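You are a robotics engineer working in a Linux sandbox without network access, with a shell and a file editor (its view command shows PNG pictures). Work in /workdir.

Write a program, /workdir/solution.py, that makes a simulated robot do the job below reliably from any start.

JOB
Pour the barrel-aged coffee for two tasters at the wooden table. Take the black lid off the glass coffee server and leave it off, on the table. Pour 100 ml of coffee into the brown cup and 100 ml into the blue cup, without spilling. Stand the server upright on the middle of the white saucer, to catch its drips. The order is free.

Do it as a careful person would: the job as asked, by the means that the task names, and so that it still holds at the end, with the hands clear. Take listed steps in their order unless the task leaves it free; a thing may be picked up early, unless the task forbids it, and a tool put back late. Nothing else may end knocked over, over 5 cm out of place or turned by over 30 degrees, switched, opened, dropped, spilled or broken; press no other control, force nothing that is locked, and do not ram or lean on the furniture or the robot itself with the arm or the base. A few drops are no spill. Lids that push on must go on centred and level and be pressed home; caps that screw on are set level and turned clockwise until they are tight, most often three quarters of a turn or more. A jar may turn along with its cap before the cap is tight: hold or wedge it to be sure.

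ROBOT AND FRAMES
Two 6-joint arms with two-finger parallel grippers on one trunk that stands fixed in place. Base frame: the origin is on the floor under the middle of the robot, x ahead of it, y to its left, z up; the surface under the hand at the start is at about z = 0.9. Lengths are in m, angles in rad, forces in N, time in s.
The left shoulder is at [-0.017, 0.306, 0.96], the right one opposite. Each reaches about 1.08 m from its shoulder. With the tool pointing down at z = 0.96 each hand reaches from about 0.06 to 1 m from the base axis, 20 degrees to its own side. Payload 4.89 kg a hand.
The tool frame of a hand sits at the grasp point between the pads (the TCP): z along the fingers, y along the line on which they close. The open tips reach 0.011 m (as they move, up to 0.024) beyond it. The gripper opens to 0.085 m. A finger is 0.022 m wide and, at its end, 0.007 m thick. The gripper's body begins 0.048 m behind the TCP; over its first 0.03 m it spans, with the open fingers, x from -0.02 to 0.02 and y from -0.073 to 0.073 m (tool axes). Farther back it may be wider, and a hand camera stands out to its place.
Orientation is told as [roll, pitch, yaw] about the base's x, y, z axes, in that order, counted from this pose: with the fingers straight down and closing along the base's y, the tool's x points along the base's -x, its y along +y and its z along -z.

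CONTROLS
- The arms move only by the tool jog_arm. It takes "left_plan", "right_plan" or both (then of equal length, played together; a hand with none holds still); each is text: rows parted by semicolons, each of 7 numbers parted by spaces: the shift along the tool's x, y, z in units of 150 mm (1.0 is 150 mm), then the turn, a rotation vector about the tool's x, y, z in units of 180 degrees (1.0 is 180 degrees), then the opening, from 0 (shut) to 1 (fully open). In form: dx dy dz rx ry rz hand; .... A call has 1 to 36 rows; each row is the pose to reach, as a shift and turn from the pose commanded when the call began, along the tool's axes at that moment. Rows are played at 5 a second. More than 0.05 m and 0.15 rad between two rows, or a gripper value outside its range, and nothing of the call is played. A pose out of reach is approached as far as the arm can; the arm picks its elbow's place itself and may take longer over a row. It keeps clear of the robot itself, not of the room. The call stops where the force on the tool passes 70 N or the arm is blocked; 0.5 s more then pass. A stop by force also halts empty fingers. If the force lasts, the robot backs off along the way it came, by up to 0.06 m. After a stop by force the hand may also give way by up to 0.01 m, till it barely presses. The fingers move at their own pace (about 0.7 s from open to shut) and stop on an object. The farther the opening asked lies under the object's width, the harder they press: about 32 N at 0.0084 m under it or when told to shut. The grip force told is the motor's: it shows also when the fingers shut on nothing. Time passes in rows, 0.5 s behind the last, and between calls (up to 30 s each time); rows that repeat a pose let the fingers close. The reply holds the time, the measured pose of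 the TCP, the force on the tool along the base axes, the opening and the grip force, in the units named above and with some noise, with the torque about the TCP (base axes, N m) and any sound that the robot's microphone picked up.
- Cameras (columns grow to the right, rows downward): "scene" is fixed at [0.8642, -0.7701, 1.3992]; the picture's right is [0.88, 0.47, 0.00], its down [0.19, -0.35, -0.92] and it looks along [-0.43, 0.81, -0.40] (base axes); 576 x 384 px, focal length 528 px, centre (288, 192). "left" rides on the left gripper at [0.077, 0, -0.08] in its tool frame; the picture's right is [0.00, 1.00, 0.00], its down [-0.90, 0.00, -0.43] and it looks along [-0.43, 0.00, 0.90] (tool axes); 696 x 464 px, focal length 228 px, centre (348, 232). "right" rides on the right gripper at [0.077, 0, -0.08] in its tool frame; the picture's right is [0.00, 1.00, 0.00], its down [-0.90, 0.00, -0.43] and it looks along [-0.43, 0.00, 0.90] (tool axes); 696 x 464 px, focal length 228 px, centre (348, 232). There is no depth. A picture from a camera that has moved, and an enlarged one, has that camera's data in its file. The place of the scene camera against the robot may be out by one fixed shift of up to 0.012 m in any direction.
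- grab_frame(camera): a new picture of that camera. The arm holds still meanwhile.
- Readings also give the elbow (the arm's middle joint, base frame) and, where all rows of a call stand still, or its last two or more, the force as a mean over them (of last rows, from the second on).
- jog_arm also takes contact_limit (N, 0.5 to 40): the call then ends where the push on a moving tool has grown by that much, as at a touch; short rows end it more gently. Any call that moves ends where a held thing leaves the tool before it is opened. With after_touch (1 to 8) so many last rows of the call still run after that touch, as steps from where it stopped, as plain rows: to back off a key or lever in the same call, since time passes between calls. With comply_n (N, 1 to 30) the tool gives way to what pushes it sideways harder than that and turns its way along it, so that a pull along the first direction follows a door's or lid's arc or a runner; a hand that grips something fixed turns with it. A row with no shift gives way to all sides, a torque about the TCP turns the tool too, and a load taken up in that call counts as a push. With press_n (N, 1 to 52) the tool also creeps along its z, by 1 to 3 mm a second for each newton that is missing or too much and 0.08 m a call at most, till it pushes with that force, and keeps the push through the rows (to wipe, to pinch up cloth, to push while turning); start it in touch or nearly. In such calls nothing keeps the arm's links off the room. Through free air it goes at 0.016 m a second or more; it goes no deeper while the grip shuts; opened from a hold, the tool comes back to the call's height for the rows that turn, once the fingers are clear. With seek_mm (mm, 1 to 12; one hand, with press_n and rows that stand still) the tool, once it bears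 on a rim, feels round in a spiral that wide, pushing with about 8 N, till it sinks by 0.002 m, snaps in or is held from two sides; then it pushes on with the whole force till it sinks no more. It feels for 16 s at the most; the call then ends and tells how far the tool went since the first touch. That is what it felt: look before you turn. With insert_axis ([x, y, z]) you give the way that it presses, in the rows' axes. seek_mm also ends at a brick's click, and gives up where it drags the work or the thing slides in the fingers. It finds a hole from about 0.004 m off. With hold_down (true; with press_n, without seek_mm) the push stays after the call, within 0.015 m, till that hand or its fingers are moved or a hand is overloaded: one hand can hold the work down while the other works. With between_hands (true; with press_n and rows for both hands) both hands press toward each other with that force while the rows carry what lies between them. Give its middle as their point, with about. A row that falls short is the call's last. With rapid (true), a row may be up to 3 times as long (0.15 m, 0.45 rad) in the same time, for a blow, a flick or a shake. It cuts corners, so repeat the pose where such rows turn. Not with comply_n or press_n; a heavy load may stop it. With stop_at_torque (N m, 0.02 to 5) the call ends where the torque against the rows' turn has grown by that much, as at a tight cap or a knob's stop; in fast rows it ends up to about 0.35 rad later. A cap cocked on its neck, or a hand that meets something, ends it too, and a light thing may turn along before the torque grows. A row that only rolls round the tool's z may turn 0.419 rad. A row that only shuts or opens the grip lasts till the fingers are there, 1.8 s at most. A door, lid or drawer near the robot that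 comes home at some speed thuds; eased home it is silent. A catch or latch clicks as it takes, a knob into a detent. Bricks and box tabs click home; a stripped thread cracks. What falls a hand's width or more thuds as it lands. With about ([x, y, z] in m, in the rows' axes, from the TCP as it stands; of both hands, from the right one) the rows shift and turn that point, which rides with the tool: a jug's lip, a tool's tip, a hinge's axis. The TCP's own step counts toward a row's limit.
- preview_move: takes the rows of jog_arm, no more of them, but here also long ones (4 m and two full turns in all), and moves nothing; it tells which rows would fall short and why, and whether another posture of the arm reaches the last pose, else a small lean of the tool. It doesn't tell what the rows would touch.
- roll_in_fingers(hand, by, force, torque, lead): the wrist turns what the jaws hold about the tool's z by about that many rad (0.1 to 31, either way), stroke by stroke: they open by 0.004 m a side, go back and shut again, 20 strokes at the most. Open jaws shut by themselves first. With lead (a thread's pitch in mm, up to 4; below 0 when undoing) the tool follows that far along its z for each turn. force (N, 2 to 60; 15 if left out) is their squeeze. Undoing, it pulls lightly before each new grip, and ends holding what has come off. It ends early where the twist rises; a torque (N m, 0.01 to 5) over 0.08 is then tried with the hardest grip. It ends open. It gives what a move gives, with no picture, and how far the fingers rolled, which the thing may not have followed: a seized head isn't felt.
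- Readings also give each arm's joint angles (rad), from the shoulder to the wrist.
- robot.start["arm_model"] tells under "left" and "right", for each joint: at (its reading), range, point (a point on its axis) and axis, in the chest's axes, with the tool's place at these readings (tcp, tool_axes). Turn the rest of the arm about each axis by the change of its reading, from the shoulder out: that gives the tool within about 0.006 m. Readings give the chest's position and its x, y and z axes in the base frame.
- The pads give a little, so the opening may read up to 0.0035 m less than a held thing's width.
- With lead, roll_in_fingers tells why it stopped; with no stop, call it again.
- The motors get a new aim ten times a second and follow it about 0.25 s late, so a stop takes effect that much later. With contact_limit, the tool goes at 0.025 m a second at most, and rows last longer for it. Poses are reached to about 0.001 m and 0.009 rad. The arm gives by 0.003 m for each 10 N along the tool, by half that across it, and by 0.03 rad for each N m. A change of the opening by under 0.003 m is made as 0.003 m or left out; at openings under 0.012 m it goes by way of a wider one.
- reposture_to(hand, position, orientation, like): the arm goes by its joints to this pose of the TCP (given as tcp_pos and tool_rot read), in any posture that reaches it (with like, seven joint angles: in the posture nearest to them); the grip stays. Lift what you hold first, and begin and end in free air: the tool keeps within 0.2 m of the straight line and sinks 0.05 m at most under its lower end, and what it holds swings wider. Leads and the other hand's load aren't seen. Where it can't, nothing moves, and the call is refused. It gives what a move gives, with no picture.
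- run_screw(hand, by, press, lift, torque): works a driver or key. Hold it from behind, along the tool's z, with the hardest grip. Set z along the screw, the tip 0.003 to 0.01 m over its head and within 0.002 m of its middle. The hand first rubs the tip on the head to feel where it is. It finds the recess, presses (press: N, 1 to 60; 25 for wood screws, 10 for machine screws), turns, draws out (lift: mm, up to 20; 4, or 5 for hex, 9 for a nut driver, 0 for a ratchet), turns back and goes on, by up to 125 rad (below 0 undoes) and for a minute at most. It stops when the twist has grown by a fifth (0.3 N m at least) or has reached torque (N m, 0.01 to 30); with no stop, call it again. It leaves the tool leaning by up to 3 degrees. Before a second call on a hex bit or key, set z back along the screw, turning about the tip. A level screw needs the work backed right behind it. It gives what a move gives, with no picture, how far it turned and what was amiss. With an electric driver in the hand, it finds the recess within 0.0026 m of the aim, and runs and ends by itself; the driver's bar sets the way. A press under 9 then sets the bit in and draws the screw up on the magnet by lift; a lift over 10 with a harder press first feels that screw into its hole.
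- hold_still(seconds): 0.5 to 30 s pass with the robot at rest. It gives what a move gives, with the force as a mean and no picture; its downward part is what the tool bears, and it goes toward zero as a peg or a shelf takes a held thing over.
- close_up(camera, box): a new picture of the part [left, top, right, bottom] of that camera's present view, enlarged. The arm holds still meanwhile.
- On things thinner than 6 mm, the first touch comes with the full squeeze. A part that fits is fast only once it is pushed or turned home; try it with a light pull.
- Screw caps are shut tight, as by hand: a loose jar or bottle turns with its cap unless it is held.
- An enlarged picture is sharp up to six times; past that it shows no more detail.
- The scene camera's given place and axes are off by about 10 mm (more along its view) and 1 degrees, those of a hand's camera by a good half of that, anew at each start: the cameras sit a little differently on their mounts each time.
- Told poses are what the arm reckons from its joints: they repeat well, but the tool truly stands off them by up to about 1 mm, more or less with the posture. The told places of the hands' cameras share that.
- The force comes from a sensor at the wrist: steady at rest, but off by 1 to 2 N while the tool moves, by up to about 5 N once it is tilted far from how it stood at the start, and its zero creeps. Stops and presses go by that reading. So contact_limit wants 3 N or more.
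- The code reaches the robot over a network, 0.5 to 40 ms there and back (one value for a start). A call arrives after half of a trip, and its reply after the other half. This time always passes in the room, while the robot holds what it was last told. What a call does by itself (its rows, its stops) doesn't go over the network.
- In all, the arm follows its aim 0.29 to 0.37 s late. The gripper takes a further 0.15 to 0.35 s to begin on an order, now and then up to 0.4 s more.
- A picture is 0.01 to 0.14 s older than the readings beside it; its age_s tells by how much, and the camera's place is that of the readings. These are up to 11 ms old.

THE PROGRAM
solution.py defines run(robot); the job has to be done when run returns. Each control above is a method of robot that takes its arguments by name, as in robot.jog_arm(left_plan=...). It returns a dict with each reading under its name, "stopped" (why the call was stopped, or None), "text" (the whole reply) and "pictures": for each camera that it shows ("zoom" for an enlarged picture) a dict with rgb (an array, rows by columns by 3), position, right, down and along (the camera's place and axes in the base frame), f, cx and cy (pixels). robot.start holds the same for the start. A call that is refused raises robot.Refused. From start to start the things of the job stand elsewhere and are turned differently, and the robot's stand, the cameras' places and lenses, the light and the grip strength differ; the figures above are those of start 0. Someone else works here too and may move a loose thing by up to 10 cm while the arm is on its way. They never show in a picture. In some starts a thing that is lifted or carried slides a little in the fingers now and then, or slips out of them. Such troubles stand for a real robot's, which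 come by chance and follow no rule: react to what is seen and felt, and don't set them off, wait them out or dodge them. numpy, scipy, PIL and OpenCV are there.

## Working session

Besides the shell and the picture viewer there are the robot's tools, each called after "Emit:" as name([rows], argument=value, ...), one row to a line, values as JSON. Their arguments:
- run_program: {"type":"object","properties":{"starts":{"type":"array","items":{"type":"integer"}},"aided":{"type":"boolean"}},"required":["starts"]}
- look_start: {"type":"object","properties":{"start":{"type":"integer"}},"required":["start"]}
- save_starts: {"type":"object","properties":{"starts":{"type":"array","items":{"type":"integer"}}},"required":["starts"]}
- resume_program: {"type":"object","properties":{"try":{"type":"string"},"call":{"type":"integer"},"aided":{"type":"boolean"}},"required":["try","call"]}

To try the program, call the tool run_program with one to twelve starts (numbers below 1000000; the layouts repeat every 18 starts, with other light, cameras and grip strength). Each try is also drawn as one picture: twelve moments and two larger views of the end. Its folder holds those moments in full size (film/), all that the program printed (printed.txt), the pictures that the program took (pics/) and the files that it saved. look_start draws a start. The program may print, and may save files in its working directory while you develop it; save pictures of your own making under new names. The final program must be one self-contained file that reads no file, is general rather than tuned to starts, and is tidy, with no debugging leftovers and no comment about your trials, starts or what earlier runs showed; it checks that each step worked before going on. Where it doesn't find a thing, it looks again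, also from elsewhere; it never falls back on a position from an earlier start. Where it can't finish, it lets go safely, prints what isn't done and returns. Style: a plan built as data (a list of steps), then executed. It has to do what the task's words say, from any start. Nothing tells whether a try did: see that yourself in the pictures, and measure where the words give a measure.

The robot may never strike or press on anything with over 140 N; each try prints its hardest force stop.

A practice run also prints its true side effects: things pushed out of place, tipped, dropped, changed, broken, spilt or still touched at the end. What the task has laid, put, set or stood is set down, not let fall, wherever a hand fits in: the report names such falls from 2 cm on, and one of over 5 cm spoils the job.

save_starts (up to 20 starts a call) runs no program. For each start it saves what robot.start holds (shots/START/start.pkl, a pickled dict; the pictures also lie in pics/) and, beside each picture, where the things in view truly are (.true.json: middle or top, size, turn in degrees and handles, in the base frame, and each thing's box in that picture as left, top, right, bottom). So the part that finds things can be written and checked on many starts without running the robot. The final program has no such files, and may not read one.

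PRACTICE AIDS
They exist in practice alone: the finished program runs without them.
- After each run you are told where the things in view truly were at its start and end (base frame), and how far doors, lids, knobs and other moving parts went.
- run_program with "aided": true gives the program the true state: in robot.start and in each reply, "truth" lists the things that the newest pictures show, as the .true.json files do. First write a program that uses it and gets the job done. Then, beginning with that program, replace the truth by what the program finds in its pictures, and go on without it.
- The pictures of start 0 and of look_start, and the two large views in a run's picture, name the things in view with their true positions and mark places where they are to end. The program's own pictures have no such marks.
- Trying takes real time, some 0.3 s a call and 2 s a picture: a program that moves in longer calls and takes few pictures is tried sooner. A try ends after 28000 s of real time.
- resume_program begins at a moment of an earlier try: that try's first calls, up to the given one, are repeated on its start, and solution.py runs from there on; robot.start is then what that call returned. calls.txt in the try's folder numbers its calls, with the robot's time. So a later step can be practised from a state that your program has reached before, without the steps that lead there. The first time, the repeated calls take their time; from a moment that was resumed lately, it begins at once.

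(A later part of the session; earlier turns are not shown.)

```bash
cd /workdir && cat src/c_vision.py && cat dev/v1.py
```

```text
# ---------------------------------------------------------------- the things
# Each has its frame at the middle of its foot. The server's x points to its handle.

CUP_RADIUS, CUP_HEIGHT = 0.0495, 0.058
SAUCER_RADIUS, SAUCER_HEIGHT = 0.0745, 0.019
COLLAR_RADIUS, COLLAR_LOW, COLLAR_HIGH = 0.0445, 0.080, 0.108
KNOB_RADIUS, KNOB_HEIGHT = 0.0228, 0.125
TUBE_RADIUS = 0.005
HANDLE = np.array([[0.060, 0, 0.110], [0.068, 0, 0.102], [0.075, 0, 0.090], [0.078, 0, 0.078],
                   [0.080, 0, 0.062], [0.079, 0, 0.050], [0.074, 0, 0.040]])
RIMS = {"cup": (CUP_RADIUS, CUP_HEIGHT), "saucer": (SAUCER_RADIUS, SAUCER_HEIGHT)}


def standing(x, y, azimuth=0.0, z=TABLE_Z):
    return pose(vec(x, y, z)) @ turn(Z, azimuth)


def azimuth_of(frame):
    return math.atan2(frame[1, 0], frame[0, 0])


def circle(radius, height, eye, count=72):
    """Points of a level circle and, for each, the way out of its outline as seen from eye."""
    out = heading(np.linspace(0, 2 * np.pi, count, endpoint=False))
    points = radius * out + height * Z
    across = unit(np.cross(points - eye, np.cross(Z, out)))
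    return points, across * np.sign(dot(across, out))[:, None]


def tube(line, radius, eye, count=24):
    """The same for both flanks of a tube along a line."""
    at = np.linspace(0, len(line) - 1, count)
    middle, tangent = (np.stack([np.interp(at, np.arange(len(line)), c) for c in a.T], -1)
                       for a in (line, np.gradient(line, axis=0)))
    across = unit(np.cross(tangent, middle - eye))
    across = np.concatenate([across, -across])
    return np.tile(middle, (2, 1)) + radius * across, across


def outline(kind, eye):
    """The outline by which a thing is measured, in its own frame."""
    if kind in RIMS:
        return circle(*RIMS[kind], eye)
    parts = [tube(HANDLE, TUBE_RADIUS, eye)]
    for height, side in ((COLLAR_HIGH, 1), (COLLAR_LOW, -1)):
        points, across = circle(COLLAR_RADIUS, height, eye)
        far = dot(points[:, :2], points[:, :2] - eye[:2]) * side > 0
        parts.append((points[far], across[far]))
    return tuple(np.concatenate(p) for p in zip(*parts))


# ---------------------------------------------------------------- pictures

def ramp(value, low, high):
    return np.clip((value - low) / (high - low), 0, 1).astype(np.float32)


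class View:
    """A picture with its camera. mounts holds the corrections found for the cameras' told places."""

    def __init__(self, camera, picture, mounts, opening=None, wood_colour=None):
        self.camera, self.mounts, self.opening = camera, mounts, opening
        self.rgb = np.asarray(picture["rgb"], np.float32)
        self.f, self.centre = picture["f"], np.array([picture["cx"], picture["cy"]])
        axes = np.column_stack([picture[k] for k in ("right", "down", "along")])
        self.told = pose(picture["position"], Rotation.from_matrix(axes).as_matrix())
        if wood_colour is None:
            r, g, b = np.moveaxis(self.rgb, -1, 0)
            warm = (r > 80) & (g < r) & (g > 0.55 * r) & (b < 0.62 * r)
            wood_colour = np.median(self.rgb[warm], axis=0) if warm.sum() > 500 else np.array([190, 140, 60])
        self.wood_colour = wood_colour

    @property
    def frame(self):
        return self.told @ nudge(self.mounts[self.camera])

    @property
    def eye(self):
        return self.frame[:3, 3]

    def project(self, points):
        local = (points - self.eye) @ self.frame[:3, :3]
        depth = np.where(local[..., 2:] > 0.01, local[..., 2:], np.nan)
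        return self.centre + self.f * local[..., :2] / depth

    @cached_property
    def open_sight(self):
        """Where the picture is not covered by its own hand."""
        rows, columns = np.indices(self.rgb.shape[:2])
        if self.opening is None:
            return np.ones(rows.shape, bool)
        aside = np.abs(columns - self.centre[0]) - 2100 * self.opening / 2
        below = rows - (236 + 32 * (self.opening / FULL_OPENING) ** 2)
        fingers = (below > 0) & (aside > -26) & (aside < 36 + np.maximum(0.8 * below, 2.4 * below - 70))
        return ~fingers & (rows < 375)

    def sample(self, image, points):
        """Values of an image of this view at points in space; NaN where these are out of sight."""
        pixels = np.nan_to_num(self.project(points) - 0.5, nan=-9).astype(np.float32)
        source = np.where(self.open_sight, image, np.nan).astype(np.float32)
        return cv2.remap(source, pixels, None, cv2.INTER_LINEAR, borderValue=np.nan)

    @cached_property
    def tone(self):
        """Log of each colour, relative to the table's wood."""
        return np.log((cv2.GaussianBlur(self.rgb, (0, 0), 0.7) + 8) / (self.wood_colour + 8))

    @cached_property
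    def pale(self):
        return ramp(self.tone[..., 2] - self.tone[..., 0], 0.3, 0.6) * ramp(self.tone[..., 2], 0.1, 0.4)

    @cached_property
    def dark(self):
        return ramp(self.tone[..., 0], -0.6, -1.1)

    @cached_property
    def green(self):
        red, green, blue = np.moveaxis(self.tone, -1, 0)
        return ramp(green - red, 0.55, 0.75) * ramp(blue - green, 1.0, 0.8)

    @cached_property
    def wood(self):
        red, green, blue = np.moveaxis(self.tone, -1, 0)
        return ramp(blue - red, 0.62, 0.45) * ramp(red, -0.8, -0.55) * ramp(np.abs(green - red), 0.25, 0.15)


@dataclass
class Edges:
    """Found edges: each says that a point of the thing lies in a plane through the camera."""
    view: View
    points: np.ndarray
    planes: np.ndarray
    share: float

    def misses(self, frame, mount=None):
        """By how many pixels the outline of a thing at frame lies outside each edge."""
        camera = self.view.frame if mount is None else self.view.told @ nudge(mount)
        local = apply(np.linalg.inv(camera) @ frame, self.points)
        return dot(self.planes, local) / norm(local) * min(self.view.f, 600)


def find_edges(view, kind, frame, reach):
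    """Search the outline of a thing, expected at frame, up to reach across."""
    own, across = outline(kind, apply(np.linalg.inv(frame), view.eye[None])[0])
    points, across = apply(frame, own), across @ frame[:3, :3].T
    step = 0.4 * np.median(norm(points - view.eye)) / view.f
    count = int(reach / step) + 4
    lines = points[:, None] + across[:, None] * step * np.arange(-count, count + 1)[:, None]
    if kind in RIMS:
        profile = -view.sample(view.rgb[..., 2], lines) / view.wood_colour[0]
    else:
        profile = view.sample(view.rgb[..., 0], lines) / view.wood_colour[0]
    seen = np.isfinite(profile).all(1)
    rise = ndimage.gaussian_filter1d(np.nan_to_num(profile), 1.5, order=1, mode="nearest")
    best = np.argmax(rise[:, 1:-1] * np.hanning(4 * count - 1)[count:-count], 1) + 1
    before, peak, after = (rise[np.arange(len(best)), best + k] for k in (-1, 0, 1))
    good = seen & (peak > 0.018) & (peak >= before) & (peak >= after)
    fine = 0.5 * (before - after) / np.minimum(before - 2 * peak + after, -1e-9)
    rays = unit(points + across * (step * (best + fine - count))[:, None] - view.eye)
    planes = unit(across - dot(across, rays)[:, None] * rays) @ view.frame[:3, :3]
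    return Edges(view, own[good], planes[good], good.mean())


def fit_standing(views, kind, frame, reaches=(0.01, 0.004, 0.002)):
    """Slide and turn a standing thing onto its edges. Gives its frame and the share of edges that agree."""
    for reach in reaches:
        found = [find_edges(v, kind, frame, reach) for v in views]

        def moved(p, start=frame):
            return start @ nudge(np.array([p[0], p[1], 0, 0, 0, p[2]]))

        def misses(p):
            return np.concatenate([e.misses(moved(p)) for e in found] + [p * [30, 30, 3]])

        frame = moved(least_squares(misses, np.zeros(3), loss="cauchy", f_scale=250 * reach, x_scale=[1, 1, 15]).x)
    return frame, [e.share * np.mean(np.abs(e.misses(frame)) < 1.0) if e.share else 0.0 for e in found]


# ---------------------------------------------------------------- searching the table

CELL = 0.004
GRID = np.stack(np.meshgrid(np.arange(0.1, 1.3, CELL), np.arange(-0.65, 0.65, CELL), indexing="ij"), -1)


def layer(height):
    return vec(GRID[..., 0], GRID[..., 1], TABLE_Z + height)


def ring_mean(values, inner, outer):
    """Mean of a grid over a ring round each cell; NaN where less than 60 % of the ring is known."""
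    span = np.arange(-int(outer / CELL), int(outer / CELL) + 1) * CELL
    distance = np.hypot(*np.meshgrid(span, span))
    ring = ((distance >= inner) & (distance <= outer)).astype(np.float32)
    known = cv2.filter2D(np.isfinite(values).astype(np.float32), -1, ring, borderType=cv2.BORDER_CONSTANT)
    total = cv2.filter2D(np.nan_to_num(values), -1, ring, borderType=cv2.BORDER_CONSTANT)
    return np.where(known > 0.6 * ring.sum(), total / np.maximum(known, 1), np.nan)


def likeness(view, kind):
    """For each cell, how much the view looks as if the thing stood there."""
    if kind in RIMS:
        radius, height = RIMS[kind]
        pale = view.sample(view.pale, layer(height))
        return ring_mean(pale, radius - 0.011, radius - 0.002) - ring_mean(pale, radius + 0.004, radius + 0.014)
    collar = view.sample(view.dark, layer(0.1))
    return (ring_mean(collar, 0.034, 0.043) + ring_mean(view.sample(view.dark, layer(0.015)), 0, 0.05)) / 2 \
        - 0.8 * ring_mean(collar, 0.085, 0.11)


def pooled(maps, doubt):
    """Mean of the maps that know a cell, drawn toward zero where few do."""
    return np.nansum(maps, 0) / (np.isfinite(maps).sum(0) + doubt)


def search(views, kind, count=1, slack=0.0, allowed=True):
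    """The likeliest places of a thing, as (x, y) and likeness."""
    size = 2 * int(slack / CELL) + 1
    maps = [likeness(v, kind) for v in views]
    maps = [np.where(np.isfinite(m), ndimage.maximum_filter(np.nan_to_num(m, nan=-1), size), np.nan) for m in maps]
    score = ndimage.gaussian_filter(pooled(maps, 0.15 * len(views)), 0.8) * allowed
    places = []
    for _ in range(count):
        best = np.unravel_index(np.argmax(score), score.shape)
        places.append((GRID[best], score[best]))
        score = np.where(norm(GRID - GRID[best]) < 0.09, 0, score)
    return places


def handle_azimuth(views, xy):
    """The way that the server's handle points, and how clearly it shows."""
    azimuths = rad(np.arange(0, 360, 2))
    frames = standing(*xy, azimuths)
    line = apply(frames, np.concatenate([HANDLE[1:-1], (HANDLE[1:-2] + HANDLE[2:-1]) / 2]))
    contrasts = []
    for view in views:
        across = unit(np.cross(apply(frames, HANDLE[[4]]) - apply(frames, HANDLE[[1]]), line - view.eye))
        on, *beside = (view.sample(view.tone[..., 0], line + k * across) for k in (0, 0.01, -0.01))
        contrasts.append(np.clip(np.maximum(*beside) - on, 0, 0.6).mean(1)
                         + np.clip(np.minimum(*beside) - on, -0.3, 0.6).mean(1) - np.clip(on + 1.2, 0, 0.8).mean(1))
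    score = pooled(contrasts, 0.15 * len(views))
    return azimuths[np.argmax(score)], score.max()


def calibrate(views, things, mounts):
    """Fit the cameras' true mounts and the places of round things (kind, frame) to all views at once."""
    cameras = sorted({v.camera for v in views})
    spread = np.tile([0.005] * 3 + [0.01] * 3, len(cameras))
    frames = [frame for _, frame in things]
    for reach in (0.004, 0.0025):
        found = []
        for view, (i, (kind, _)) in itertools.product(views, enumerate(things)):
            own, (share,) = fit_standing([view], kind, frames[i], (0.02, 0.008, reach))
            if share > 0.6 and norm(own[:2, 3] - frames[i][:2, 3]) < 5 * reach + 0.005:
                edges = find_edges(view, kind, own, reach)
                found.append((i, cameras.index(view.camera), edges))

        def misses(p):
            mount, place, blur = np.split(p, [len(spread), -len(cameras)])
            mount, place = mount.reshape(-1, 6), place.reshape(-1, 2)
            return np.concatenate([e.misses(standing(*place[i]), mount[c]) - 100 * blur[c] for i, c, e in found]
                                  + [mount.ravel() / spread])

        start = np.concatenate([mounts[c] for c in cameras] + [f[:2, 3] for f in frames] + [np.zeros(len(cameras))])
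        fit = least_squares(misses, start, loss="soft_l1", f_scale=0.4, x_scale=0.01)
        mounts.update(zip(cameras, fit.x[:len(spread)].reshape(-1, 6)))
        frames = [standing(*xy) for xy in fit.x[len(spread):-len(cameras)].reshape(-1, 2)]
    return frames, fit, found


import sys,pickle,glob,time
src=''.join(open(f).read() for f in sorted(glob.glob('src/[abc]_*.py'))); exec(src)
np.set_printoptions(precision=1,suppress=True,linewidth=200)
def truths(d):
    th={}
    for x in d:
        for t in x[2] or []: th[(t['name'],tuple(t['centre']))]=t
    out={'cup':[]}
    for t in th.values():
        c=np.array(t['centre'][:2]); a=rad(t.get('yaw',0))
        if t['name']=='coffee cup': out['cup'].append(c+0.013*heading(a)[:2])
        if t['name']=='saucer': out['saucer']=c
        if t['name']=='coffee server': out['server']=c+0.0113*heading(a)[:2]; out['az']=a+np.pi
        if t['name']=='coffee bag': out['bag']=c
    return out
if __name__=='__main__':
  save={}
  for s in map(int,sys.argv[1:]):
    d=pickle.load(open(f'runs/009_start{s}/survey.pkl','rb')); tr=truths(d); t0=time.time()
    mounts={c:np.zeros(6) for c in('left','right','scene')}
    views=[View(c,p,mounts,0.085) for c,p,_,_ in d[:10]]
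    cups=search(views,'cup',3,0.008); sau=search(views,'saucer',2,0.008)
    things=[('cup',standing(*xy)) for xy,_ in cups[:2]]+[('saucer',standing(*sau[0][0]))]
    frames,fit,found=calibrate(views,things,mounts)
    srv=search(views,'server',2); az,q=handle_azimuth(views,srv[0][0])
    F,sh=fit_standing(views,'server',standing(*srv[0][0],az))
    e=[min((f[:2,3]-c for c in tr['cup']),key=norm) for f in frames[:2]]+[frames[2][:2,3]-tr['saucer'],srv[0][0]-tr['server'],F[:2,3]-tr['server']]
    print(s,'scores',np.array([c[1] for c in cups+sau+srv]+[q])*100,'err',np.ravel(e)*1000,'az %.1f %.1f'%(np.degrees(wrap(az-tr['az'])),np.degrees(wrap(azimuth_of(F)-tr['az']))),'n',len(found),'rms %.2f'%np.std(fit.fun),'t %.1f'%(time.time()-t0))
    print('    L',mounts['left']*1000,'R',mounts['right']*1000,'blur',fit.x[-2:]*100,(np.array(sh)*100).astype(int))
    save[s]=(mounts,frames,F)
  pickle.dump(save,open('dev/cal.pkl','wb'))
```

```bash
cd /workdir && cat dev/base.py dev/x5.py dev/mini.py dev/survey1.py; ls runs dev
```

```text
import math, time, pickle
import numpy as np
import cv2
from scipy.spatial.transform import Rotation as Rot
from PIL import Image

R0=np.diag([-1.,1.,-1.])
UP=np.array([0,0,1.])
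BASE=np.array([0.06,-0.42,0.96]); L1,L2,D4,D5,D6=0.425,0.392,0.134,0.1,0.242
LO=np.array([-2.967,-1.658,0.035,-1.152,-2.967,-3.054]); HI=np.array([2.967,1.955,2.862,4.765,2.967,3.054])
MIR=np.array([1,-1,1.])
def unit(v): v=np.asarray(v,float); return v/np.linalg.norm(v)
def rot(axis,a): return Rot.from_rotvec(unit(axis)*a).as_matrix()
def fk(side,q):
    u=np.array([math.cos(q[0]),math.sin(q[0]),0]); n=np.array([-u[1],u[0],0])
    d=lambda a: math.sin(a)*u+math.cos(a)*UP
    e=BASE+L1*d(q[1]); w1=e+L2*d(q[1]+q[2]); w2=w1+D4*n
    d5=d(q[1]+q[2]-q[3]+math.pi/2); w3=w2+D5*d5
    z=math.cos(q[4])*n+math.sin(q[4])*np.cross(n,d5)
    x=-math.cos(q[5])*d5-math.sin(q[5])*np.cross(z,d5)
    p=w3+D6*z
    if side=='left': p,x,z=p*MIR,x*MIR,z*MIR
    return p,np.column_stack([x,np.cross(z,x),z])
def ik(side,p,R,flip):
    x,z=R[:,0],R[:,2]
    if side=='left': p,x,z=p*MIR,x*MIR,z*MIR
    w3=p-D6*z-BASE; r=math.hypot(w3[0],w3[1])
    if r<D4+0.01: return None
    q0=math.atan2(w3[1],w3[0])-math.asin(D4/r)
    u=np.array([math.cos(q0),math.sin(q0),0]); n=np.array([-u[1],u[0],0])
    q4=flip*math.acos(np.clip(z@n,-1,1))
    d5=np.cross(z,n)/math.sin(q4)
    q5=math.atan2(-x@np.cross(z,d5),-x@d5)
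    w1=w3-D5*d5; a,b=w1@u,w1[2]
    c=(a*a+b*b-L1*L1-L2*L2)/(2*L1*L2)
    if abs(c)>1: return None
    q2=math.acos(c); q1=math.atan2(a,b)-math.atan2(L2*math.sin(q2),L1+L2*c)
    q3=q1+q2+math.pi/2-math.atan2(d5@u,d5[2]); q3=(q3-LO[3]+0.18)%(2*math.pi)+LO[3]-0.18
    return np.array([q0,q1,q2,q3,q4,q5])
def q6(r,side): q=r[side+'_joint angles']; return np.array(q[:2]+q[3:])
def rpy(R): return [float(a) for a in Rot.from_matrix(R@R0).as_euler('xyz')]
def frame(z,xhint):
    z=unit(z); x=unit(np.asarray(xhint,float)-z*(z@np.asarray(xhint,float))); return np.column_stack([x,np.cross(z,x),z])
class Rig:
    def __init__(s,robot):
        s.robot=robot; s.r=robot.start; s.open={h:min(1,s.r[h+'_gripper_width']/0.085) for h in('left','right')}; s.n=0
    def pose(s,h): return np.array(s.r[h+'_tcp_pos']),Rot.from_euler('xyz',s.r[h+'_tool_rot']).as_matrix()@R0
    def call(s,name,**k):
        r=getattr(s.robot,name)(**k)
        if 'left_tcp_pos' in r: s.r=r
        if r.get('stopped'): print('STOPPED',name,r['stopped'][:110])
        return r
    def play(s,h,poses,opens=None,**k):
        out=None
        for i in range(0,len(poses),36):
            p0,Rc=s.pose(h); rows=[]
            for j,(p,R) in enumerate(poses[i:i+36]):
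                if opens is not None: s.open[h]=opens[i+j]
                v=list(Rc.T@(p-p0)/0.15)+list(Rot.from_matrix(Rc.T@R).as_rotvec()/math.pi)+[s.open[h]]
                rows.append(' '.join('%.5f'%a for a in v))
            out=s.call('jog_arm',**{h+'_plan':';'.join(rows)},**k)
            if out['stopped']: break
        return out
    def line(s,h,p,R=None,step=0.04,turn=0.13,**k):
        p0,Ra=s.pose(h); R=Ra if R is None else R; p=np.asarray(p,float)
        w=Rot.from_matrix(Ra.T@R).as_rotvec()
        n=max(1,math.ceil(max(np.linalg.norm(p-p0)/step,np.linalg.norm(w)/turn)))
        return s.play(h,[(p0+(p-p0)*t,Ra@Rot.from_rotvec(w*t).as_matrix()) for t in np.arange(1,n+1)/n],**k)
    def joints(s,h,q,**k):
        q0=q6(s.r,h); n=2
        while True:
            P=[fk(h,q0+(q-q0)*t) for t in np.arange(n+1)/n]
            if all(np.linalg.norm(a[0]-b[0])<0.042 and Rot.from_matrix(a[1].T@b[1]).magnitude()<0.13 for a,b in zip(P,P[1:])): break
            n+=1
        return s.play(h,P[1:],**k)
    def grip(s,h,o,n=4):
        s.open[h]=o
        return s.call('jog_arm',**{h+'_plan':';'.join(['0 0 0 0 0 0 %.4f'%o]*n)})
    def repost(s,h,q):
        p,R=fk(h,q); q=[float(a) for a in q]
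        return s.call('reposture_to',hand=h,position=[float(a) for a in p],orientation=rpy(R),like=q[:2]+[0.]+q[2:])
    def save(s,name,pic):
        d=dict(pic); d['state']={k:v for k,v in s.r.items() if k not in('pictures','text','arm_model')}
        pickle.dump(d,open(name+'.pkl','wb')); Image.fromarray(pic['rgb']).save(name+'.png')
    def snap(s,cam,name=None):
        r=s.call('grab_frame',camera=cam); pic=r['pictures'][cam]
        if name: s.save(name,pic)
        return pic
    def zoom(s,cam,box,name=None):
        r=s.call('close_up',camera=cam,box=[int(round(a)) for a in box]); pic=r['pictures']['zoom']
        if name: s.save(name,pic)
        return pic
def proj(pic,P):
    d=np.asarray(P,float)-pic['position']; z=d@pic['along']
    return np.stack([pic['cx']+pic['f']*(d@pic['right'])/z,pic['cy']+pic['f']*(d@pic['down'])/z],-1)
def ray(pic,uv):
    uv=np.asarray(uv,float)
    return pic['along']+((uv[...,0:1]-pic['cx'])*pic['right']+(uv[...,1:2]-pic['cy'])*pic['down'])/pic['f']
def onplane(pic,uv,z):
    d=ray(pic,uv); return pic['position']+d*((z-pic['position'][2])/d[...,2:3])
def truth(r,name): return [t for t in r['truth'] if t['name']==name]
CAM=np.array([0.077,0,-0.08]); CAMR=np.array([[0,1,0],[-0.903,0,-0.43],[-0.43,0,0.903]]).T
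def campose(c,target,down=(0,0,-1)):
    a=unit(np.asarray(target)-c); d=unit(np.asarray(down,float)-a*(a@np.asarray(down,float))); r=np.cross(d,a)
    R=Rot.from_matrix(np.column_stack([r,d,a])@CAMR.T).as_matrix()
    return np.asarray(c)-R@CAM,R
def hdir(a): return np.array([math.cos(a),math.sin(a),0])
def brief(g,h,tag=''):
    r=g.r; print(tag,'t',r['time'],r[h+'_tcp_pos'],r[h+'_tool_rot'],'F',r.get(h+'_mean force',r[h+'_contact_force']),'M',r[h+'_moment'],'w',r[h+'_gripper_width'],r[h+'_finger_force'],{k:v for k,v in r.items() if not k.startswith(('left','right','chest','stopped')) and k not in('text','pictures','truth','time','stopped','arm_model')})
def zoomat(g,cam,c,size,name):
    if cam=='scene' and not hasattr(g,'sc'): g.sc=g.snap(cam)
    pic=g.sc if cam=='scene' else g.snap(cam)
    u,v=proj(pic,c); w=size*pic['f']/np.linalg.norm(c-pic['position'])
    H,W=pic['rgb'].shape[:2]; w=min(w,H/2); u=min(max(u,1.5*w),W-1.5*w); v=min(max(v,w),H-w)
    r=g.call('close_up',camera=cam,box=[int(u-w*1.5),int(v-w),int(u+w*1.5),int(v+w)]); g.save(name,r['pictures']['zoom']); return r
def handle_pose(axis,az,alpha,r,z,cam=1):
    e=hdir(az); zt=-e*math.cos(alpha)-UP*math.sin(alpha); xt=cam*(-e*math.sin(alpha)+UP*math.cos(alpha))
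    return np.array([axis[0],axis[1],0.9])+r*e+z*UP-0.005*zt,frame(zt,xt)
def server_now(g,cam='scene'):
    t=truth(g.call('grab_frame',camera=cam),'coffee server')
    if not t: t=truth(g.call('grab_frame',camera='left'),'coffee server')
    if not t: t=truth(g.call('grab_frame',camera='right'),'coffee server')
    t=t[0]; az=math.radians(t['yaw']+180); return np.array(t['centre'])-0.0113*hdir(az),az,t
def hook_pose(axis,az,alpha,r,z,sgn,lean=math.radians(12),depth=0.012,cam=1):
    e=hdir(az); t=sgn*np.cross(UP,e); w=UP*math.cos(lean)-e*math.sin(lean)
    zt=t*math.cos(alpha)-w*math.sin(alpha); xt=cam*(t*math.sin(alpha)+w*math.cos(alpha))
    return np.array([axis[0],axis[1],0.9])+r*e+z*UP-depth*zt,frame(zt,xt)
def short(t): return t['centre'],t['yaw'],'tilt',t['tilt']
def loadtest(g,c,az,lift):
    h='left'; R=frame(-UP,-hdir(az+math.pi/2))
    if abs(ik(h,np.array([c[0],c[1],1.1]),R,1)[5])>1.8: R=frame(-UP,hdir(az+math.pi/2))
    p=np.array([c[0],c[1],1.019+lift+0.024])-0.044*hdir(az); g.open[h]=0
    g.line(h,p+[0,0,0.12],R); g.line(h,p+[0,0,0.003],R,step=0.03); z=g.call('hold_still',seconds=1.5)['left_mean force'][2]; out=[]
    for d in(0.002,0.004,0.006,0.008,0.011,0.014,0.018,0.022):
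        g.line(h,p-[0,0,d],R,step=0.002); r=g.call('hold_still',seconds=1); out.append((round(p[2]-r['left_tcp_pos'][2],4),round(r['left_mean force'][2]-z,1),r['right_gripper_width']))
    g.line(h,p+[0,0,0.15],R); print('LOAD',out,short(server_now(g)[2]))
LIP=np.array([-0.052,0,0.119])
def sframe(az): e=hdir(az); return np.column_stack([e,np.cross(UP,e),UP])
def pour_pose(lip,az,th):
    S=rot(np.cross(hdir(az),UP),th)@sframe(az); return lip-S@LIP,S
def held(grip,o,S): return o+S@grip[0],S@grip[1]
def cup_axis(t): return np.array(t['centre'])+0.013*hdir(math.radians(t['yaw']))
def run(robot):
    g=Rig(robot); h='right'
    c,az,t=server_now(g); c[2]=0.9
    p,R=hook_pose(c,az,math.radians(20),0.0775,0.085,1,lean=math.radians(15),depth=0.010)
    grip=(sframe(az).T@(p-c),sframe(az).T@R)
    g.open[h]=0.019/0.085
    g.repost(h,ik(h,p-0.06*R[:,2]+[0,0,0.15],R,-1)); g.joints(h,ik(h,p-0.05*R[:,2],R,-1)); g.line(h,p-0.05*R[:,2],R)
    g.line(h,p,R,step=0.01,contact_limit=6); g.call('hold_still',seconds=1); brief(g,h,'zero')
    g.grip(h,0); brief(g,h,'grip'); g.snap(h,'grip')
    g.line(h,p+[0,0,0.08],R,step=0.005); g.call('hold_still',seconds=2); brief(g,h,'hold'); print(short(server_now(g)[2])); g.snap(h,'lifted')
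    sc=np.array([0.83,-0.23,0.918]); az2=math.radians(-70)
    def weigh(n):
        g.line(h,*held(grip,sc+[0,0,0.06],sframe(az2)),step=0.02,turn=0.06); g.line(h,*held(grip,sc,sframe(az2)),step=0.004); g.grip(h,0.017/0.085); g.call('hold_still',seconds=2)
        zoomat(g,'scene',np.array([0.88,-0.23,0.93]),0.1,n); print(short(server_now(g)[2])); g.grip(h,0)
        g.line(h,*held(grip,sc+[0,0,0.08],sframe(az2)),step=0.005)
    weigh('w0')
    cup=np.array([0.688,0.140,0.959]); az3=math.radians(-55)
    g.line('left',[0.45,0.25,1.3]); pl,Rl=campose(cup+[0.0,0.06,0.27],cup,down=(0.5,-1,0)); print(ik('left',pl,Rl,1)); g.joints('left',ik('left',pl,Rl,1))
    zoomat(g,'left',cup,0.06,'c_empty')
    lip=cup+0.022*hdir(az3)+[0,0,0.04]
    g.line(h,*held(grip,*pour_pose(lip+[0,0,0.08],az3,0)),step=0.02,turn=0.06)
    g.line(h,*held(grip,*pour_pose(lip+[0,0,0.01],az3,math.radians(40))),step=0.02,turn=0.05)
    for th in range(42,72,2):
        g.line(h,*held(grip,*pour_pose(lip,az3,math.radians(th))),turn=0.01); g.call('hold_still',seconds=2); brief(g,h,str(th))
        r=zoomat(g,'left',cup,0.06,'c%02d'%th); print([short(t) for t in truth(r,'coffee server')])
    print(r['truth'])
    g.line(h,*held(grip,*pour_pose(lip+[0,0,0.01],az3,math.radians(40))),step=0.02,turn=0.08)
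    g.line(h,*held(grip,*pour_pose(lip+[0,0,0.08],az3,0)),step=0.02,turn=0.06)
    weigh('w1'); zoomat(g,'left',cup,0.06,'c_full')

import pickle
def play(robot,st,hand,poses,op=1.0):
    for i in range(0,len(poses),36):
        r=st['r']; M=pose(r[hand+'_tcp_pos'],Rotation.from_euler('xyz',r[hand+'_tool_rot']).as_matrix())@FINGERS_DOWN
        rows=offset(M,poses[i:i+36])/np.repeat([0.15,np.pi],3)
        st['r']=robot.jog_arm(**{hand+'_plan':';'.join(' '.join('%.5f'%a for a in [*row,op]) for row in rows)})
        if st['r']['stopped']: print(st['r']['stopped'])
def qof(st,hand): return np.delete(st['r'][hand+'_joint angles'],2)
def goto(robot,st,hand,q):
    q0=qof(st,hand); n=2
    while True:
        P=forward(hand,np.linspace(q0,q,n)); d=offset(P[:-1],P[1:])
        if norm(d[:,:3]).max()<0.042 and norm(d[:,3:]).max()<0.13: break
        n+=1
    play(robot,st,hand,np.concatenate([P[1:],P[-1:],P[-1:]]))
SURVEY=[(0.45,-0.2,1.33,0,0),(0.62,-0.28,1.26,90,0),(0.7,-0.1,1.25,160,0),(0.76,-0.12,1.27,0,12),(0.62,0.02,1.25,-90,0)]

import pickle
def play(robot,st,hand,poses,op=1.0):
    for i in range(0,len(poses),36):
        r=st['r']; M=pose(r[hand+'_tcp_pos'],Rotation.from_euler('xyz',r[hand+'_tool_rot']).as_matrix())@FINGERS_DOWN
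        rows=offset(M,poses[i:i+36])/np.repeat([0.15,np.pi],3)
        st['r']=robot.jog_arm(**{hand+'_plan':';'.join(' '.join('%.5f'%a for a in [*row,op]) for row in rows)})
        if st['r']['stopped']: print(st['r']['stopped'])
def qof(st,hand): return np.delete(st['r'][hand+'_joint angles'],2)
def goto(robot,st,hand,q):
    q0=qof(st,hand); n=2
    while True:
        P=forward(hand,np.linspace(q0,q,n)); d=offset(P[:-1],P[1:])
        if norm(d[:,:3]).max()<0.042 and norm(d[:,3:]).max()<0.13: break
        n+=1
    play(robot,st,hand,np.concatenate([P[1:],P[-1:],P[-1:]]))
SURVEY=[(0.45,-0.2,1.33,0,0),(0.62,-0.28,1.26,90,0),(0.7,-0.1,1.25,160,0),(0.76,-0.12,1.27,0,12),(0.62,0.02,1.25,-90,0)]
def run(robot):
    st={'r':robot.start}; out=[]
    for h in HANDS:
        T=forward(h,qof(st,h)); 
        if T[2,3]<1.2: play(robot,st,h,between(T,pose([0,0,1.25-T[2,3]])@T,10)[1:])
    for h in HANDS: goto(robot,st,h,REST[1])
    for h in HANDS:
        m=MIRROR[h]
        for x,y,z,yaw,tilt in SURVEY:
            T=pose(vec(x,y,z)*m)@turn(Y,-rad(tilt))@turn(Z,rad(yaw)*m[1])@FINGERS_DOWN
            goto(robot,st,h,inverse(h,1,T))
            r=robot.grab_frame(camera=h); out.append((h,r['pictures'][h],r.get('truth'),{k:v for k,v in st['r'].items() if k.startswith(h)}))
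        goto(robot,st,h,REST[1])
    r=robot.grab_frame(camera='scene'); out.append(('scene',r['pictures']['scene'],r.get('truth'),None))
    pickle.dump(out,open('survey.pkl','wb'))
    for h in HANDS:
        T=forward(h,REST[-1]); q=[float(a) for a in REST[-1]]
        r=robot.reposture_to(hand=h,position=T[:3,3].tolist(),orientation=Rotation.from_matrix((T@FINGERS_DOWN)[:3,:3]).as_euler('xyz').tolist(),like=q[:2]+[0.]+q[2:])
        print(r['time'],r[h+'_joint angles'])
dev:
base.py
cal.pkl
core.py
m_l0.png
m_l1.png
m_r0.png
m_r1.png
m_sc0.png
m_sc1.png
mini.py
mont.py
o.png
rect.py
summ.py
survey1.py
t1.py
v1.py
x1.py
x2.py
x3.py
x4.py
x5.py

runs:
002_start9
003_start2
004_start12
005_start12
006_start12
007_start12
008_start12
009_start0
009_start1
009_start11
009_start13
009_start14
009_start15
009_start17
009_start3
009_start5
009_start7
009_start8
009_start9
010_start9
011_start9
```

View /workdir/start0/pics/000_scene.png

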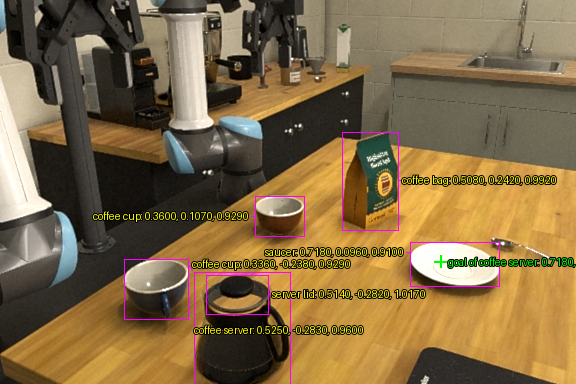

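```bash
cd /workdir && cat dev/summ.py; python3 dev/summ.py | cut -c1-260 | head -60; ls runs/008_start12 runs/009_start1 runs/009_start1/pics; cat dev/mont.py dev/rect.py
```

```text
import pickle, json, numpy as np
from PIL import Image
for i in range(18):
    s=pickle.load(open(f'shots/{i}/start.pkl','rb'))
    th={}
    for c in ['scene','left','right']:
        for t in json.load(open(f'shots/{i}/pics/000_{c}.true.json'))['things']:
            th[(t['name'],tuple(t['centre']))]=t
    print(i,'L',s['left_tcp_pos'],s['left_tool_rot'],'R',s['right_tcp_pos'],s['right_tool_rot'],'chest',s['chest position'],'scene',s['pictures']['scene']['position'])
    for k,t in sorted(th.items()):
        print('    ',t['name'],t['centre'],t.get('size'),t.get('yaw'),t.get('foot_top_z'),t.get('handles',''))
for c,name in [('scene','sc'),('left','l'),('right','r')]:
    ims=[Image.fromarray(pickle.load(open(f'shots/{i}/start.pkl','rb'))['pictures'][c]['rgb']) for i in range(18)]
    w,h=ims[0].size
    for part in range(2):
        M=Image.new('RGB',(w*3,h*3))
        for j in range(9): M.paste(ims[part*9+j],((j%3)*w,(j//3)*h))
        M.save(f'dev/m_{name}{part}.png')
0 L [0.3862, 0.0388, 1.2494] [0.0, 0.0, 0.0] R [0.412, -0.3799, 1.2906] [0.0, 0.0, 0.0] chest [-0.0001, 0.0001, 0.96] scene [ 0.8642 -0.7701  1.3992]
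     coffee bag [0.508, 0.242, 0.992] [0.107, 0.075, 0.184] 71.0 [0.9, 1.084] 
     coffee cup [0.336, -0.238, 0.929] [0.125, 0.099, 0.059] 143.0 [0.9, 0.959] [[0.381, -0.272, 0.934]]
     coffee cup [0.36, 0.107, 0.929] [0.125, 0.099, 0.059] -69.0 [0.9, 0.959] [[0.34, 0.161, 0.934]]
     coffee server [0.525, -0.283, 0.96] [0.147, 0.124, 0.119] 171.0 [0.9, 1.019] [[0.59, -0.294, 0.97]]
     saucer [0.718, 0.096, 0.91] [0.15, 0.148, 0.02] -116.0 [0.9, 0.92] 
     server lid [0.514, -0.282, 1.017] [0.079, 0.079, 0.022] 171.0 [1.006, 1.028] 
1 L [0.5091, 0.3258, 1.2183] [0.002, 0.0, 0.002] R [0.375, -0.0991, 1.2542] [0.0, 0.0, 0.0] chest [0.0, -0.0001, 0.96] scene [1.0591 1.2373 1.3289]
     coffee cup [0.695, -0.121, 0.929] [0.125, 0.099, 0.059] -81.0 [0.9, 0.959] [[0.686, -0.065, 0.934]]
     coffee cup [0.981, 0.033, 0.929] [0.125, 0.099, 0.059] 128.0 [0.9, 0.959] [[1.016, -0.012, 0.934]]
     coffee server [0.764, 0.206, 0.96] [0.147, 0.124, 0.119] 105.0 [0.9, 1.019] [[0.781, 0.143, 0.97]]
     kitchen scale [0.56, 0.23, 0.909] [0.17, 0.22, 0.018] -90.0 [0.9, 0.918] 
     kitchen scale tare button [0.474, 0.175, 0.919] None None None [[0.474, 0.175, 0.921]]
     saucer [0.366, -0.048, 0.91] [0.15, 0.148, 0.02] 10.0 [0.9, 0.92] 
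     server lid [0.761, 0.217, 1.017] [0.079, 0.079, 0.022] 105.0 [1.006, 1.028] 
     teaspoon [0.57, -0.23, 0.907] [0.14, 0.029, 0.014] -6.0 [0.9, 0.914] [[0.551, -0.228, 0.907]]
2 L [0.5271, 0.19, 1.1972] [0.0, 0.0, 0.0] R [0.4641, -0.3146, 1.2564] [0.002, 0.0, 0.0] chest [-0.0003, -0.0001, 0.9599] scene [1.5747 0.0677 1.3472]
     coffee bag [0.565, 0.331, 0.992] [0.107, 0.075, 0.184] 71.0 [0.9, 1.084] 
     coffee cup [0.273, 0.108, 0.929] [0.125, 0.099, 0.059] 83.0 [0.9, 0.959] [[0.266, 0.052, 0.934]]
     coffee cup [0.687, 0.069, 0.929] [0.125, 0.099, 0.059] -88.0 [0.9, 0.959] [[0.685, 0.126, 0.934]]
     coffee server [0.507, -0.285, 0.96] [0.147, 0.124, 0.119] 68.0 [0.9, 1.019] [[0.482, -0.346, 0.97]]
     saucer [1.032, 0.16, 0.91] [0.15, 0.148, 0.02] 122.0 [0.9, 0.92] 
     server lid [0.511, -0.275, 1.017] [0.079, 0.079, 0.022] 68.0 [1.006, 1.028] 
     teaspoon [0.83, 0.23, 0.907] [0.14, 0.029, 0.014] 174.0 [0.9, 0.914] [[0.849, 0.228, 0.907]]
3 L [0.3859, 0.2751, 1.2906] [0.0, 0.0, -0.002] R [0.513, -0.2821, 1.2298] [0.0, -0.002, 0.0] chest [-0.0001, 0.0, 0.9599] scene [ 1.3904 -0.3192  1.394 ]
     coffee bag [0.508, 0.381, 0.992] [0.107, 0.075, 0.184] 71.0 [0.9, 1.084] 
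     coffee cup [0.288, 0.05, 0.929] [0.125, 0.099, 0.059] 121.0 [0.9, 0.959] [[0.318, 0.001, 0.934]]
     coffee cup [0.345, 0.322, 0.929] [0.125, 0.099, 0.059] 101.0 [0.9, 0.959] [[0.356, 0.266, 0.934]]
     coffee server [0.634, 0.107, 0.96] [0.147, 0.124, 0.119] -161.0 [0.9, 1.019] [[0.697, 0.128, 0.97]]
     saucer [0.942, 0.055, 0.91] [0.15, 0.148, 0.02] 58.0 [0.9, 0.92] 
     server lid [0.624, 0.103, 1.017] [0.079, 0.079, 0.022] -161.0 [1.006, 1.028] 
4 L [0.4333, 0.1932, 1.2494] [0.0, 0.0, -0.002] R [0.5073, -0.238, 1.1911] [0.0, -0.002, 0.0] chest [0.0002, -0.0, 0.96] scene [0.9836 0.676  1.4324]
     coffee bag [0.592, 0.381, 0.992] [0.107, 0.075, 0.184] 71.0 [0.9, 1.084] 
     coffee cup [0.397, -0.08, 0.929] [0.125, 0.099, 0.059] -88.0 [0.9, 0.959] [[0.395, -0.023, 0.934]]
     coffee cup [0.431, 0.251, 0.929] [0.125, 0.099, 0.059] -178.0 [0.9, 0.959] [[0.488, 0.253, 0.934]]
     coffee server [0.53, -0.143, 0.96] [0.147, 0.124, 0.119] 85.0 [0.9, 1.019] [[0.524, -0.209, 0.97]]
     kitchen scale [0.84, -0.18, 0.909] [0.17, 0.22, 0.018] 90.0 [0.9, 0.918] 
     saucer [0.829, 0.116, 0.91] [0.15, 0.148, 0.02] -83.0 [0.9, 0.92] 
     server lid [0.531, -0.132, 1.017] [0.079, 0.079, 0.022] 85.0 [1.006, 1.028] 
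5 L [0.3616, 0.1408, 1.2741] [0.0, 0.0, -0.002] R [0.3612, -0.1406, 1.2817] [0.003, 0.0, 0.0] chest [-0.0, -0.0, 0.96] scene [ 0.1354 -0.6996  1.4716]
     coffee bag [0.563, 0.331, 0.992] [0.107, 0.075, 0.184] 71.0 [0.9, 1.084] 
     coffee cup [0.395, 0.2, 0.929] [0.125, 0.099, 0.059] -4.0 [0.9, 0.959] [[0.338, 0.203, 0.934]]
     coffee cup [0.727, -0.035, 0.929] [0.125, 0.099, 0.059] -134.0 [0.9, 0.959] [[0.766, 0.007, 0.934]]
     coffee server [0.377, -0.104, 0.96] [0.147, 0.124, 0.119] 27.0 [0.9, 1.019] [[0.319, -0.134, 0.97]]
     saucer [1.002, 0.078, 0.91] [0.15, 0.148, 0.02] -114.0 [0.9, 0.92] 
     server lid [0.387, -0.099, 1.017] [0.079, 0.079, 0.022] 27.0 [1.006, 1.028] 
6 L [0.3852, 0.0475, 1.2115] [0.0, 0.0, 0.002] R [0.4073, -0.385, 1.2865] [0.0, 0.0, 0.0] chest [0.0001, 0.0002, 0.9601] scene [1.0552 0.6627 1.2976]
     coffee bag [0.508, 0.218, 0.992] [0.107, 0.075, 0.184] 71.0 [0.9, 1.084] 
     coffee cup [0.352, -0.095, 0.929] [0.125, 0.099, 0.059] 146.0 [0.9, 0.959] [[0.399, -0.127, 0.934]]
     coffee cup [0.727, 0.043, 0.929] [0.125, 0.099, 0.059] -87.0 [0.9, 0.959] [[0.724, 0.1, 0.934]]
     coffee server [0.509, -0.3, 0.96] [0.147, 0.124, 0.119] -11.0 [0.9, 1.019] [[0.445, -0.287, 0.97]]
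     saucer [0.971, -0.024, 0.91] [0.15, 0.148, 0.02] -124.0 [0.9, 0.92] 
     server lid [0.52, -0.302, 1.017] [0.079, 0.079, 0.022] -11.0 [1.006, 1.028] 
7 L [0.3623, 0.1383, 1.2954] [0.0, 0.0, 0.0] R [0.4437, -0.1683, 1.2144] [0.0, -0.002, 0.0] chest [-0.0, 0.0001, 0.9599] scene [1.1453 0.7598 1.2641]
     coffee cup [0.791, -0.21, 0.929] [0.125, 0.099, 0.059] 40.0 [0.9, 0.959] [[0.747, -0.247, 0.934]]
     coffee cup [1.036, -0.084, 0.929] [0.125, 0.099, 0.059] 116.0 [0.9, 0.959] [[1.06, -0.135, 0.934]]
     coffee server [0.797, 0.154, 0.96] [0.147, 0.124, 0.119] -128.0 [0.9, 1.019] [[0.838, 0.205, 0.97]]
     kitchen scale [0.56, 0.13, 0.909] [0.17, 0.22, 0.018] -90.0 [0.9, 0.918] 
     kitchen scale tare button [0.474, 0.075, 0.919] None None None [[0.474, 0.075, 0.921]]
     saucer [0.385, -0.077, 0.91] [0.15, 0.148, 0.02] -128.0 [0.9, 0.92] 
runs/008_start12:
c42.pkl
c42.png
c44.pkl
c44.png
c46.pkl
c46.png
c48.pkl
c48.png
c50.pkl
c50.png
c52.pkl
c52.png
c54.pkl
c54.png
c56.pkl
c56.png
c58.pkl
c58.png
c60.pkl
c60.png
c62.pkl
c62.png
c64.pkl
c64.png
c66.pkl
c66.png
c68.pkl
c68.png
c70.pkl
c70.png
c_empty.pkl
c_empty.png
c_full.pkl
c_full.png
calls.txt
film
film.png
grip.pkl
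grip.png
lifted.pkl
lifted.png
pics
printed.txt
solution.py
w0.pkl
w0.png
w1.pkl
w1.png

runs/009_start1:
calls.txt
film
film.png
pics
printed.txt
solution.py
survey.pkl

runs/009_start1/pics:
000_left.json
000_left.png
000_right.json
000_right.png
000_scene.json
000_scene.png
005_left.json
005_left.png
007_left.json
007_left.png
010_left.json
010_left.png
013_left.json
013_left.png
015_left.json
015_left.png
019_right.json
019_right.png
022_right.json
022_right.png
024_right.json
024_right.png
027_right.json
027_right.png
029_right.json
029_right.png
032_scene.json
032_scene.png
import sys
from PIL import Image, ImageDraw
def mont(files,cols,w=640,out='dev/o.png'):
    ims=[Image.open(f).convert('RGB') for f in files]
    h=int(w*2/3); rows=(len(ims)+cols-1)//cols
    M=Image.new('RGB',(w*cols,h*rows))
    for j,(im,f) in enumerate(zip(ims,files)):
        im=im.resize((w,int(w*im.size[1]/im.size[0])),Image.LANCZOS); ImageDraw.Draw(im).text((3,3),f.split('/')[-1],fill=(255,0,255)); M.paste(im,((j%cols)*w,(j//cols)*h))
    M.save(out)
if __name__=='__main__': mont(sys.argv[3:],int(sys.argv[1]),int(sys.argv[2]))
import sys; sys.path.insert(0,'dev')
from base import *
def rect(pic,o,ex,ey,xr,yr,s=5000,step=0.01):
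    xs=np.arange(xr[0],xr[1],1/s); ys=np.arange(yr[1],yr[0],-1/s)
    P=o+xs[None,:,None]*ex+ys[:,None,None]*ey
    uv=proj(pic,P).astype(np.float32)-0.5
    im=cv2.remap(pic['rgb'],uv[...,0],uv[...,1],cv2.INTER_LINEAR)
    im=(255*(im/255.)**0.6).astype(np.uint8); ov=im.copy()
    for x in np.arange(math.ceil(xr[0]/step)*step,xr[1],step):
        u=int((x-xr[0])*s); cv2.line(ov,(u,0),(u,len(ys)),(0,255,255),1); cv2.putText(im,'%d'%round(x*1000),(u-8,12),0,0.4,(255,0,0)); cv2.putText(ov,'%d'%round(x*1000),(u-8,12),0,0.4,(255,0,0))
    for y in np.arange(math.ceil(yr[0]/step)*step,yr[1],step):
        v=int((yr[1]-y)*s); cv2.line(ov,(0,v),(len(xs),v),(0,255,255),1); cv2.putText(im,'%d'%round(y*1000),(0,v+4),0,0.4,(255,0,0)); cv2.putText(ov,'%d'%round(y*1000),(0,v+4),0,0.4,(255,0,0))
    return cv2.addWeighted(im,0.7,ov,0.3,0)
if __name__=='__main__':
    pic=pickle.load(open('runs/003_start2/v1z.pkl','rb'))
    a=math.radians(248); e=np.array([math.cos(a),math.sin(a),0])
    Image.fromarray(rect(pic,np.array([0.511,-0.275,0.9]),e,UP,(-0.075,0.1),(-0.02,0.145),6000)).save('dev/o.png')
```

```bash
cd /workdir && cat > dev/layouts.py <<'EOF'
import pickle, json, glob, os, numpy as np
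def layout(i):
    th={}
    for c in ['scene','left','right']:
        for t in json.load(open(f'shots/{i}/pics/000_{c}.true.json'))['things']: th[(t['name'],tuple(t['centre']))]=t
    f=f'runs/009_start{i}/survey.pkl'
    if os.path.exists(f):
        for x in pickle.load(open(f,'rb')):
            for t in x[2] or []: th[(t['name'],tuple(t['centre']))]=t
    out={'cups':[],'other':[]}
    for t in th.values():
        c=np.array(t['centre'][:2]); a=np.radians(t.get('yaw') or 0); e=np.array([np.cos(a),np.sin(a)])
        if t['name']=='coffee cup': out['cups'].append((*(c+0.013*e),a+np.pi))
        elif t['name']=='saucer': out['saucer']=c
        elif t['name']=='coffee server': out['server']=(*(c+0.0113*e),(a+2*np.pi)%(2*np.pi)-np.pi)
        elif t['name'] in('coffee bag','kitchen scale','teaspoon'): out['other'].append((t['name'],*c,a,t['size']))
        elif t['name'] not in ('server lid','kitchen scale tare button'): print(t['name'])
    return out
if __name__=='__main__':
    L=[layout(i) for i in range(18)]; pickle.dump(L,open('dev/layouts.pkl','wb'))
    for i,l in enumerate(L):
        s=l['server']; print(i,'S %.2f %.2f %4.0f'%(s[0],s[1],np.degrees(s[2])),'C',*['%.2f %.2f'%c[:2]+' |' for c in l['cups']],'P %.2f %.2f'%tuple(l['saucer']),*['%s %.2f %.2f'%(o[0].split()[-1],o[1],o[2]) for o in l['other']])
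EOF
python3 dev/layouts.py; python3 dev/mont.py 3 520 runs/009_start1/pics/0{05,07,10,13,15}_left.png runs/009_start1/pics/032_scene.png
```

```text
0 S 0.51 -0.28   -9 C 0.33 -0.23 | 0.36 0.09 | P 0.72 0.10 bag 0.51 0.24 teaspoon 0.83 0.23 scale 0.84 -0.23
1 S 0.76 0.22  -75 C 0.97 0.04 | 0.70 -0.13 | P 0.37 -0.05 scale 0.56 0.23 teaspoon 0.57 -0.23 bag 0.79 -0.33
2 S 0.51 -0.27 -112 C 0.27 0.12 | 0.69 0.06 | P 1.03 0.16 bag 0.56 0.33 teaspoon 0.83 0.23
3 S 0.62 0.10   19 C 0.28 0.06 | 0.34 0.33 | P 0.94 0.06 bag 0.51 0.38 teaspoon 0.83 0.23 scale 0.84 -0.23
4 S 0.53 -0.13  -95 C 0.40 -0.09 | 0.42 0.25 | P 0.83 0.12 bag 0.59 0.38 scale 0.84 -0.18
5 S 0.39 -0.10 -153 C 0.41 0.20 | 0.72 -0.04 | P 1.00 0.08 bag 0.56 0.33 teaspoon 0.83 0.23 scale 0.84 -0.23
6 S 0.52 -0.30  169 C 0.34 -0.09 | 0.73 0.03 | P 0.97 -0.02 bag 0.51 0.22
7 S 0.79 0.15   52 C 1.03 -0.07 | 0.80 -0.20 | P 0.39 -0.08 teaspoon 0.57 -0.33 scale 0.56 0.13 bag 0.89 -0.46
8 S 0.60 -0.28 -115 C 0.28 0.11 | 0.53 0.15 | P 0.98 -0.04 bag 0.51 0.29 teaspoon 0.83 0.23 scale 0.84 -0.23
9 S 0.52 -0.05   43 C 0.30 -0.05 | 0.57 0.15 | P 0.80 -0.02 bag 0.42 0.33 scale 0.84 -0.23 teaspoon 0.83 0.23
10 S 0.40 -0.11  -49 C 0.42 0.22 | 0.41 0.07 | P 0.94 0.07 bag 0.55 0.38
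11 S 0.90 0.16  -28 C 1.01 -0.05 | 1.04 -0.21 | P 0.40 0.02 scale 0.56 0.23 teaspoon 0.57 -0.23 bag 0.89 -0.29
12 S 0.51 -0.06  -48 C 0.30 0.01 | 0.69 0.14 | P 0.86 -0.05 bag 0.51 0.22
13 S 0.56 -0.24  -11 C 0.28 0.06 | 0.63 0.13 | P 1.06 0.11 bag 0.54 0.33 teaspoon 0.83 0.23 scale 0.84 -0.23
14 S 0.86 0.22  -63 C 0.99 -0.03 | 0.74 0.03 | P 0.28 -0.07 scale 0.56 0.23 teaspoon 0.57 -0.23 bag 0.82 -0.33
15 S 0.44 -0.20 -161 C 0.46 -0.01 | 0.36 0.14 | P 0.77 0.00 bag 0.51 0.20 scale 0.84 -0.28 teaspoon 0.83 0.18
16 S 0.46 -0.22  103 C 0.39 0.18 | 0.65 0.06 | P 0.96 0.06 bag 0.56 0.33
17 S 0.45 -0.16  167 C 0.27 0.34 | 0.56 0.15 | P 0.96 0.06 bag 0.51 0.37 teaspoon 0.83 0.23 scale 0.84 -0.23
```

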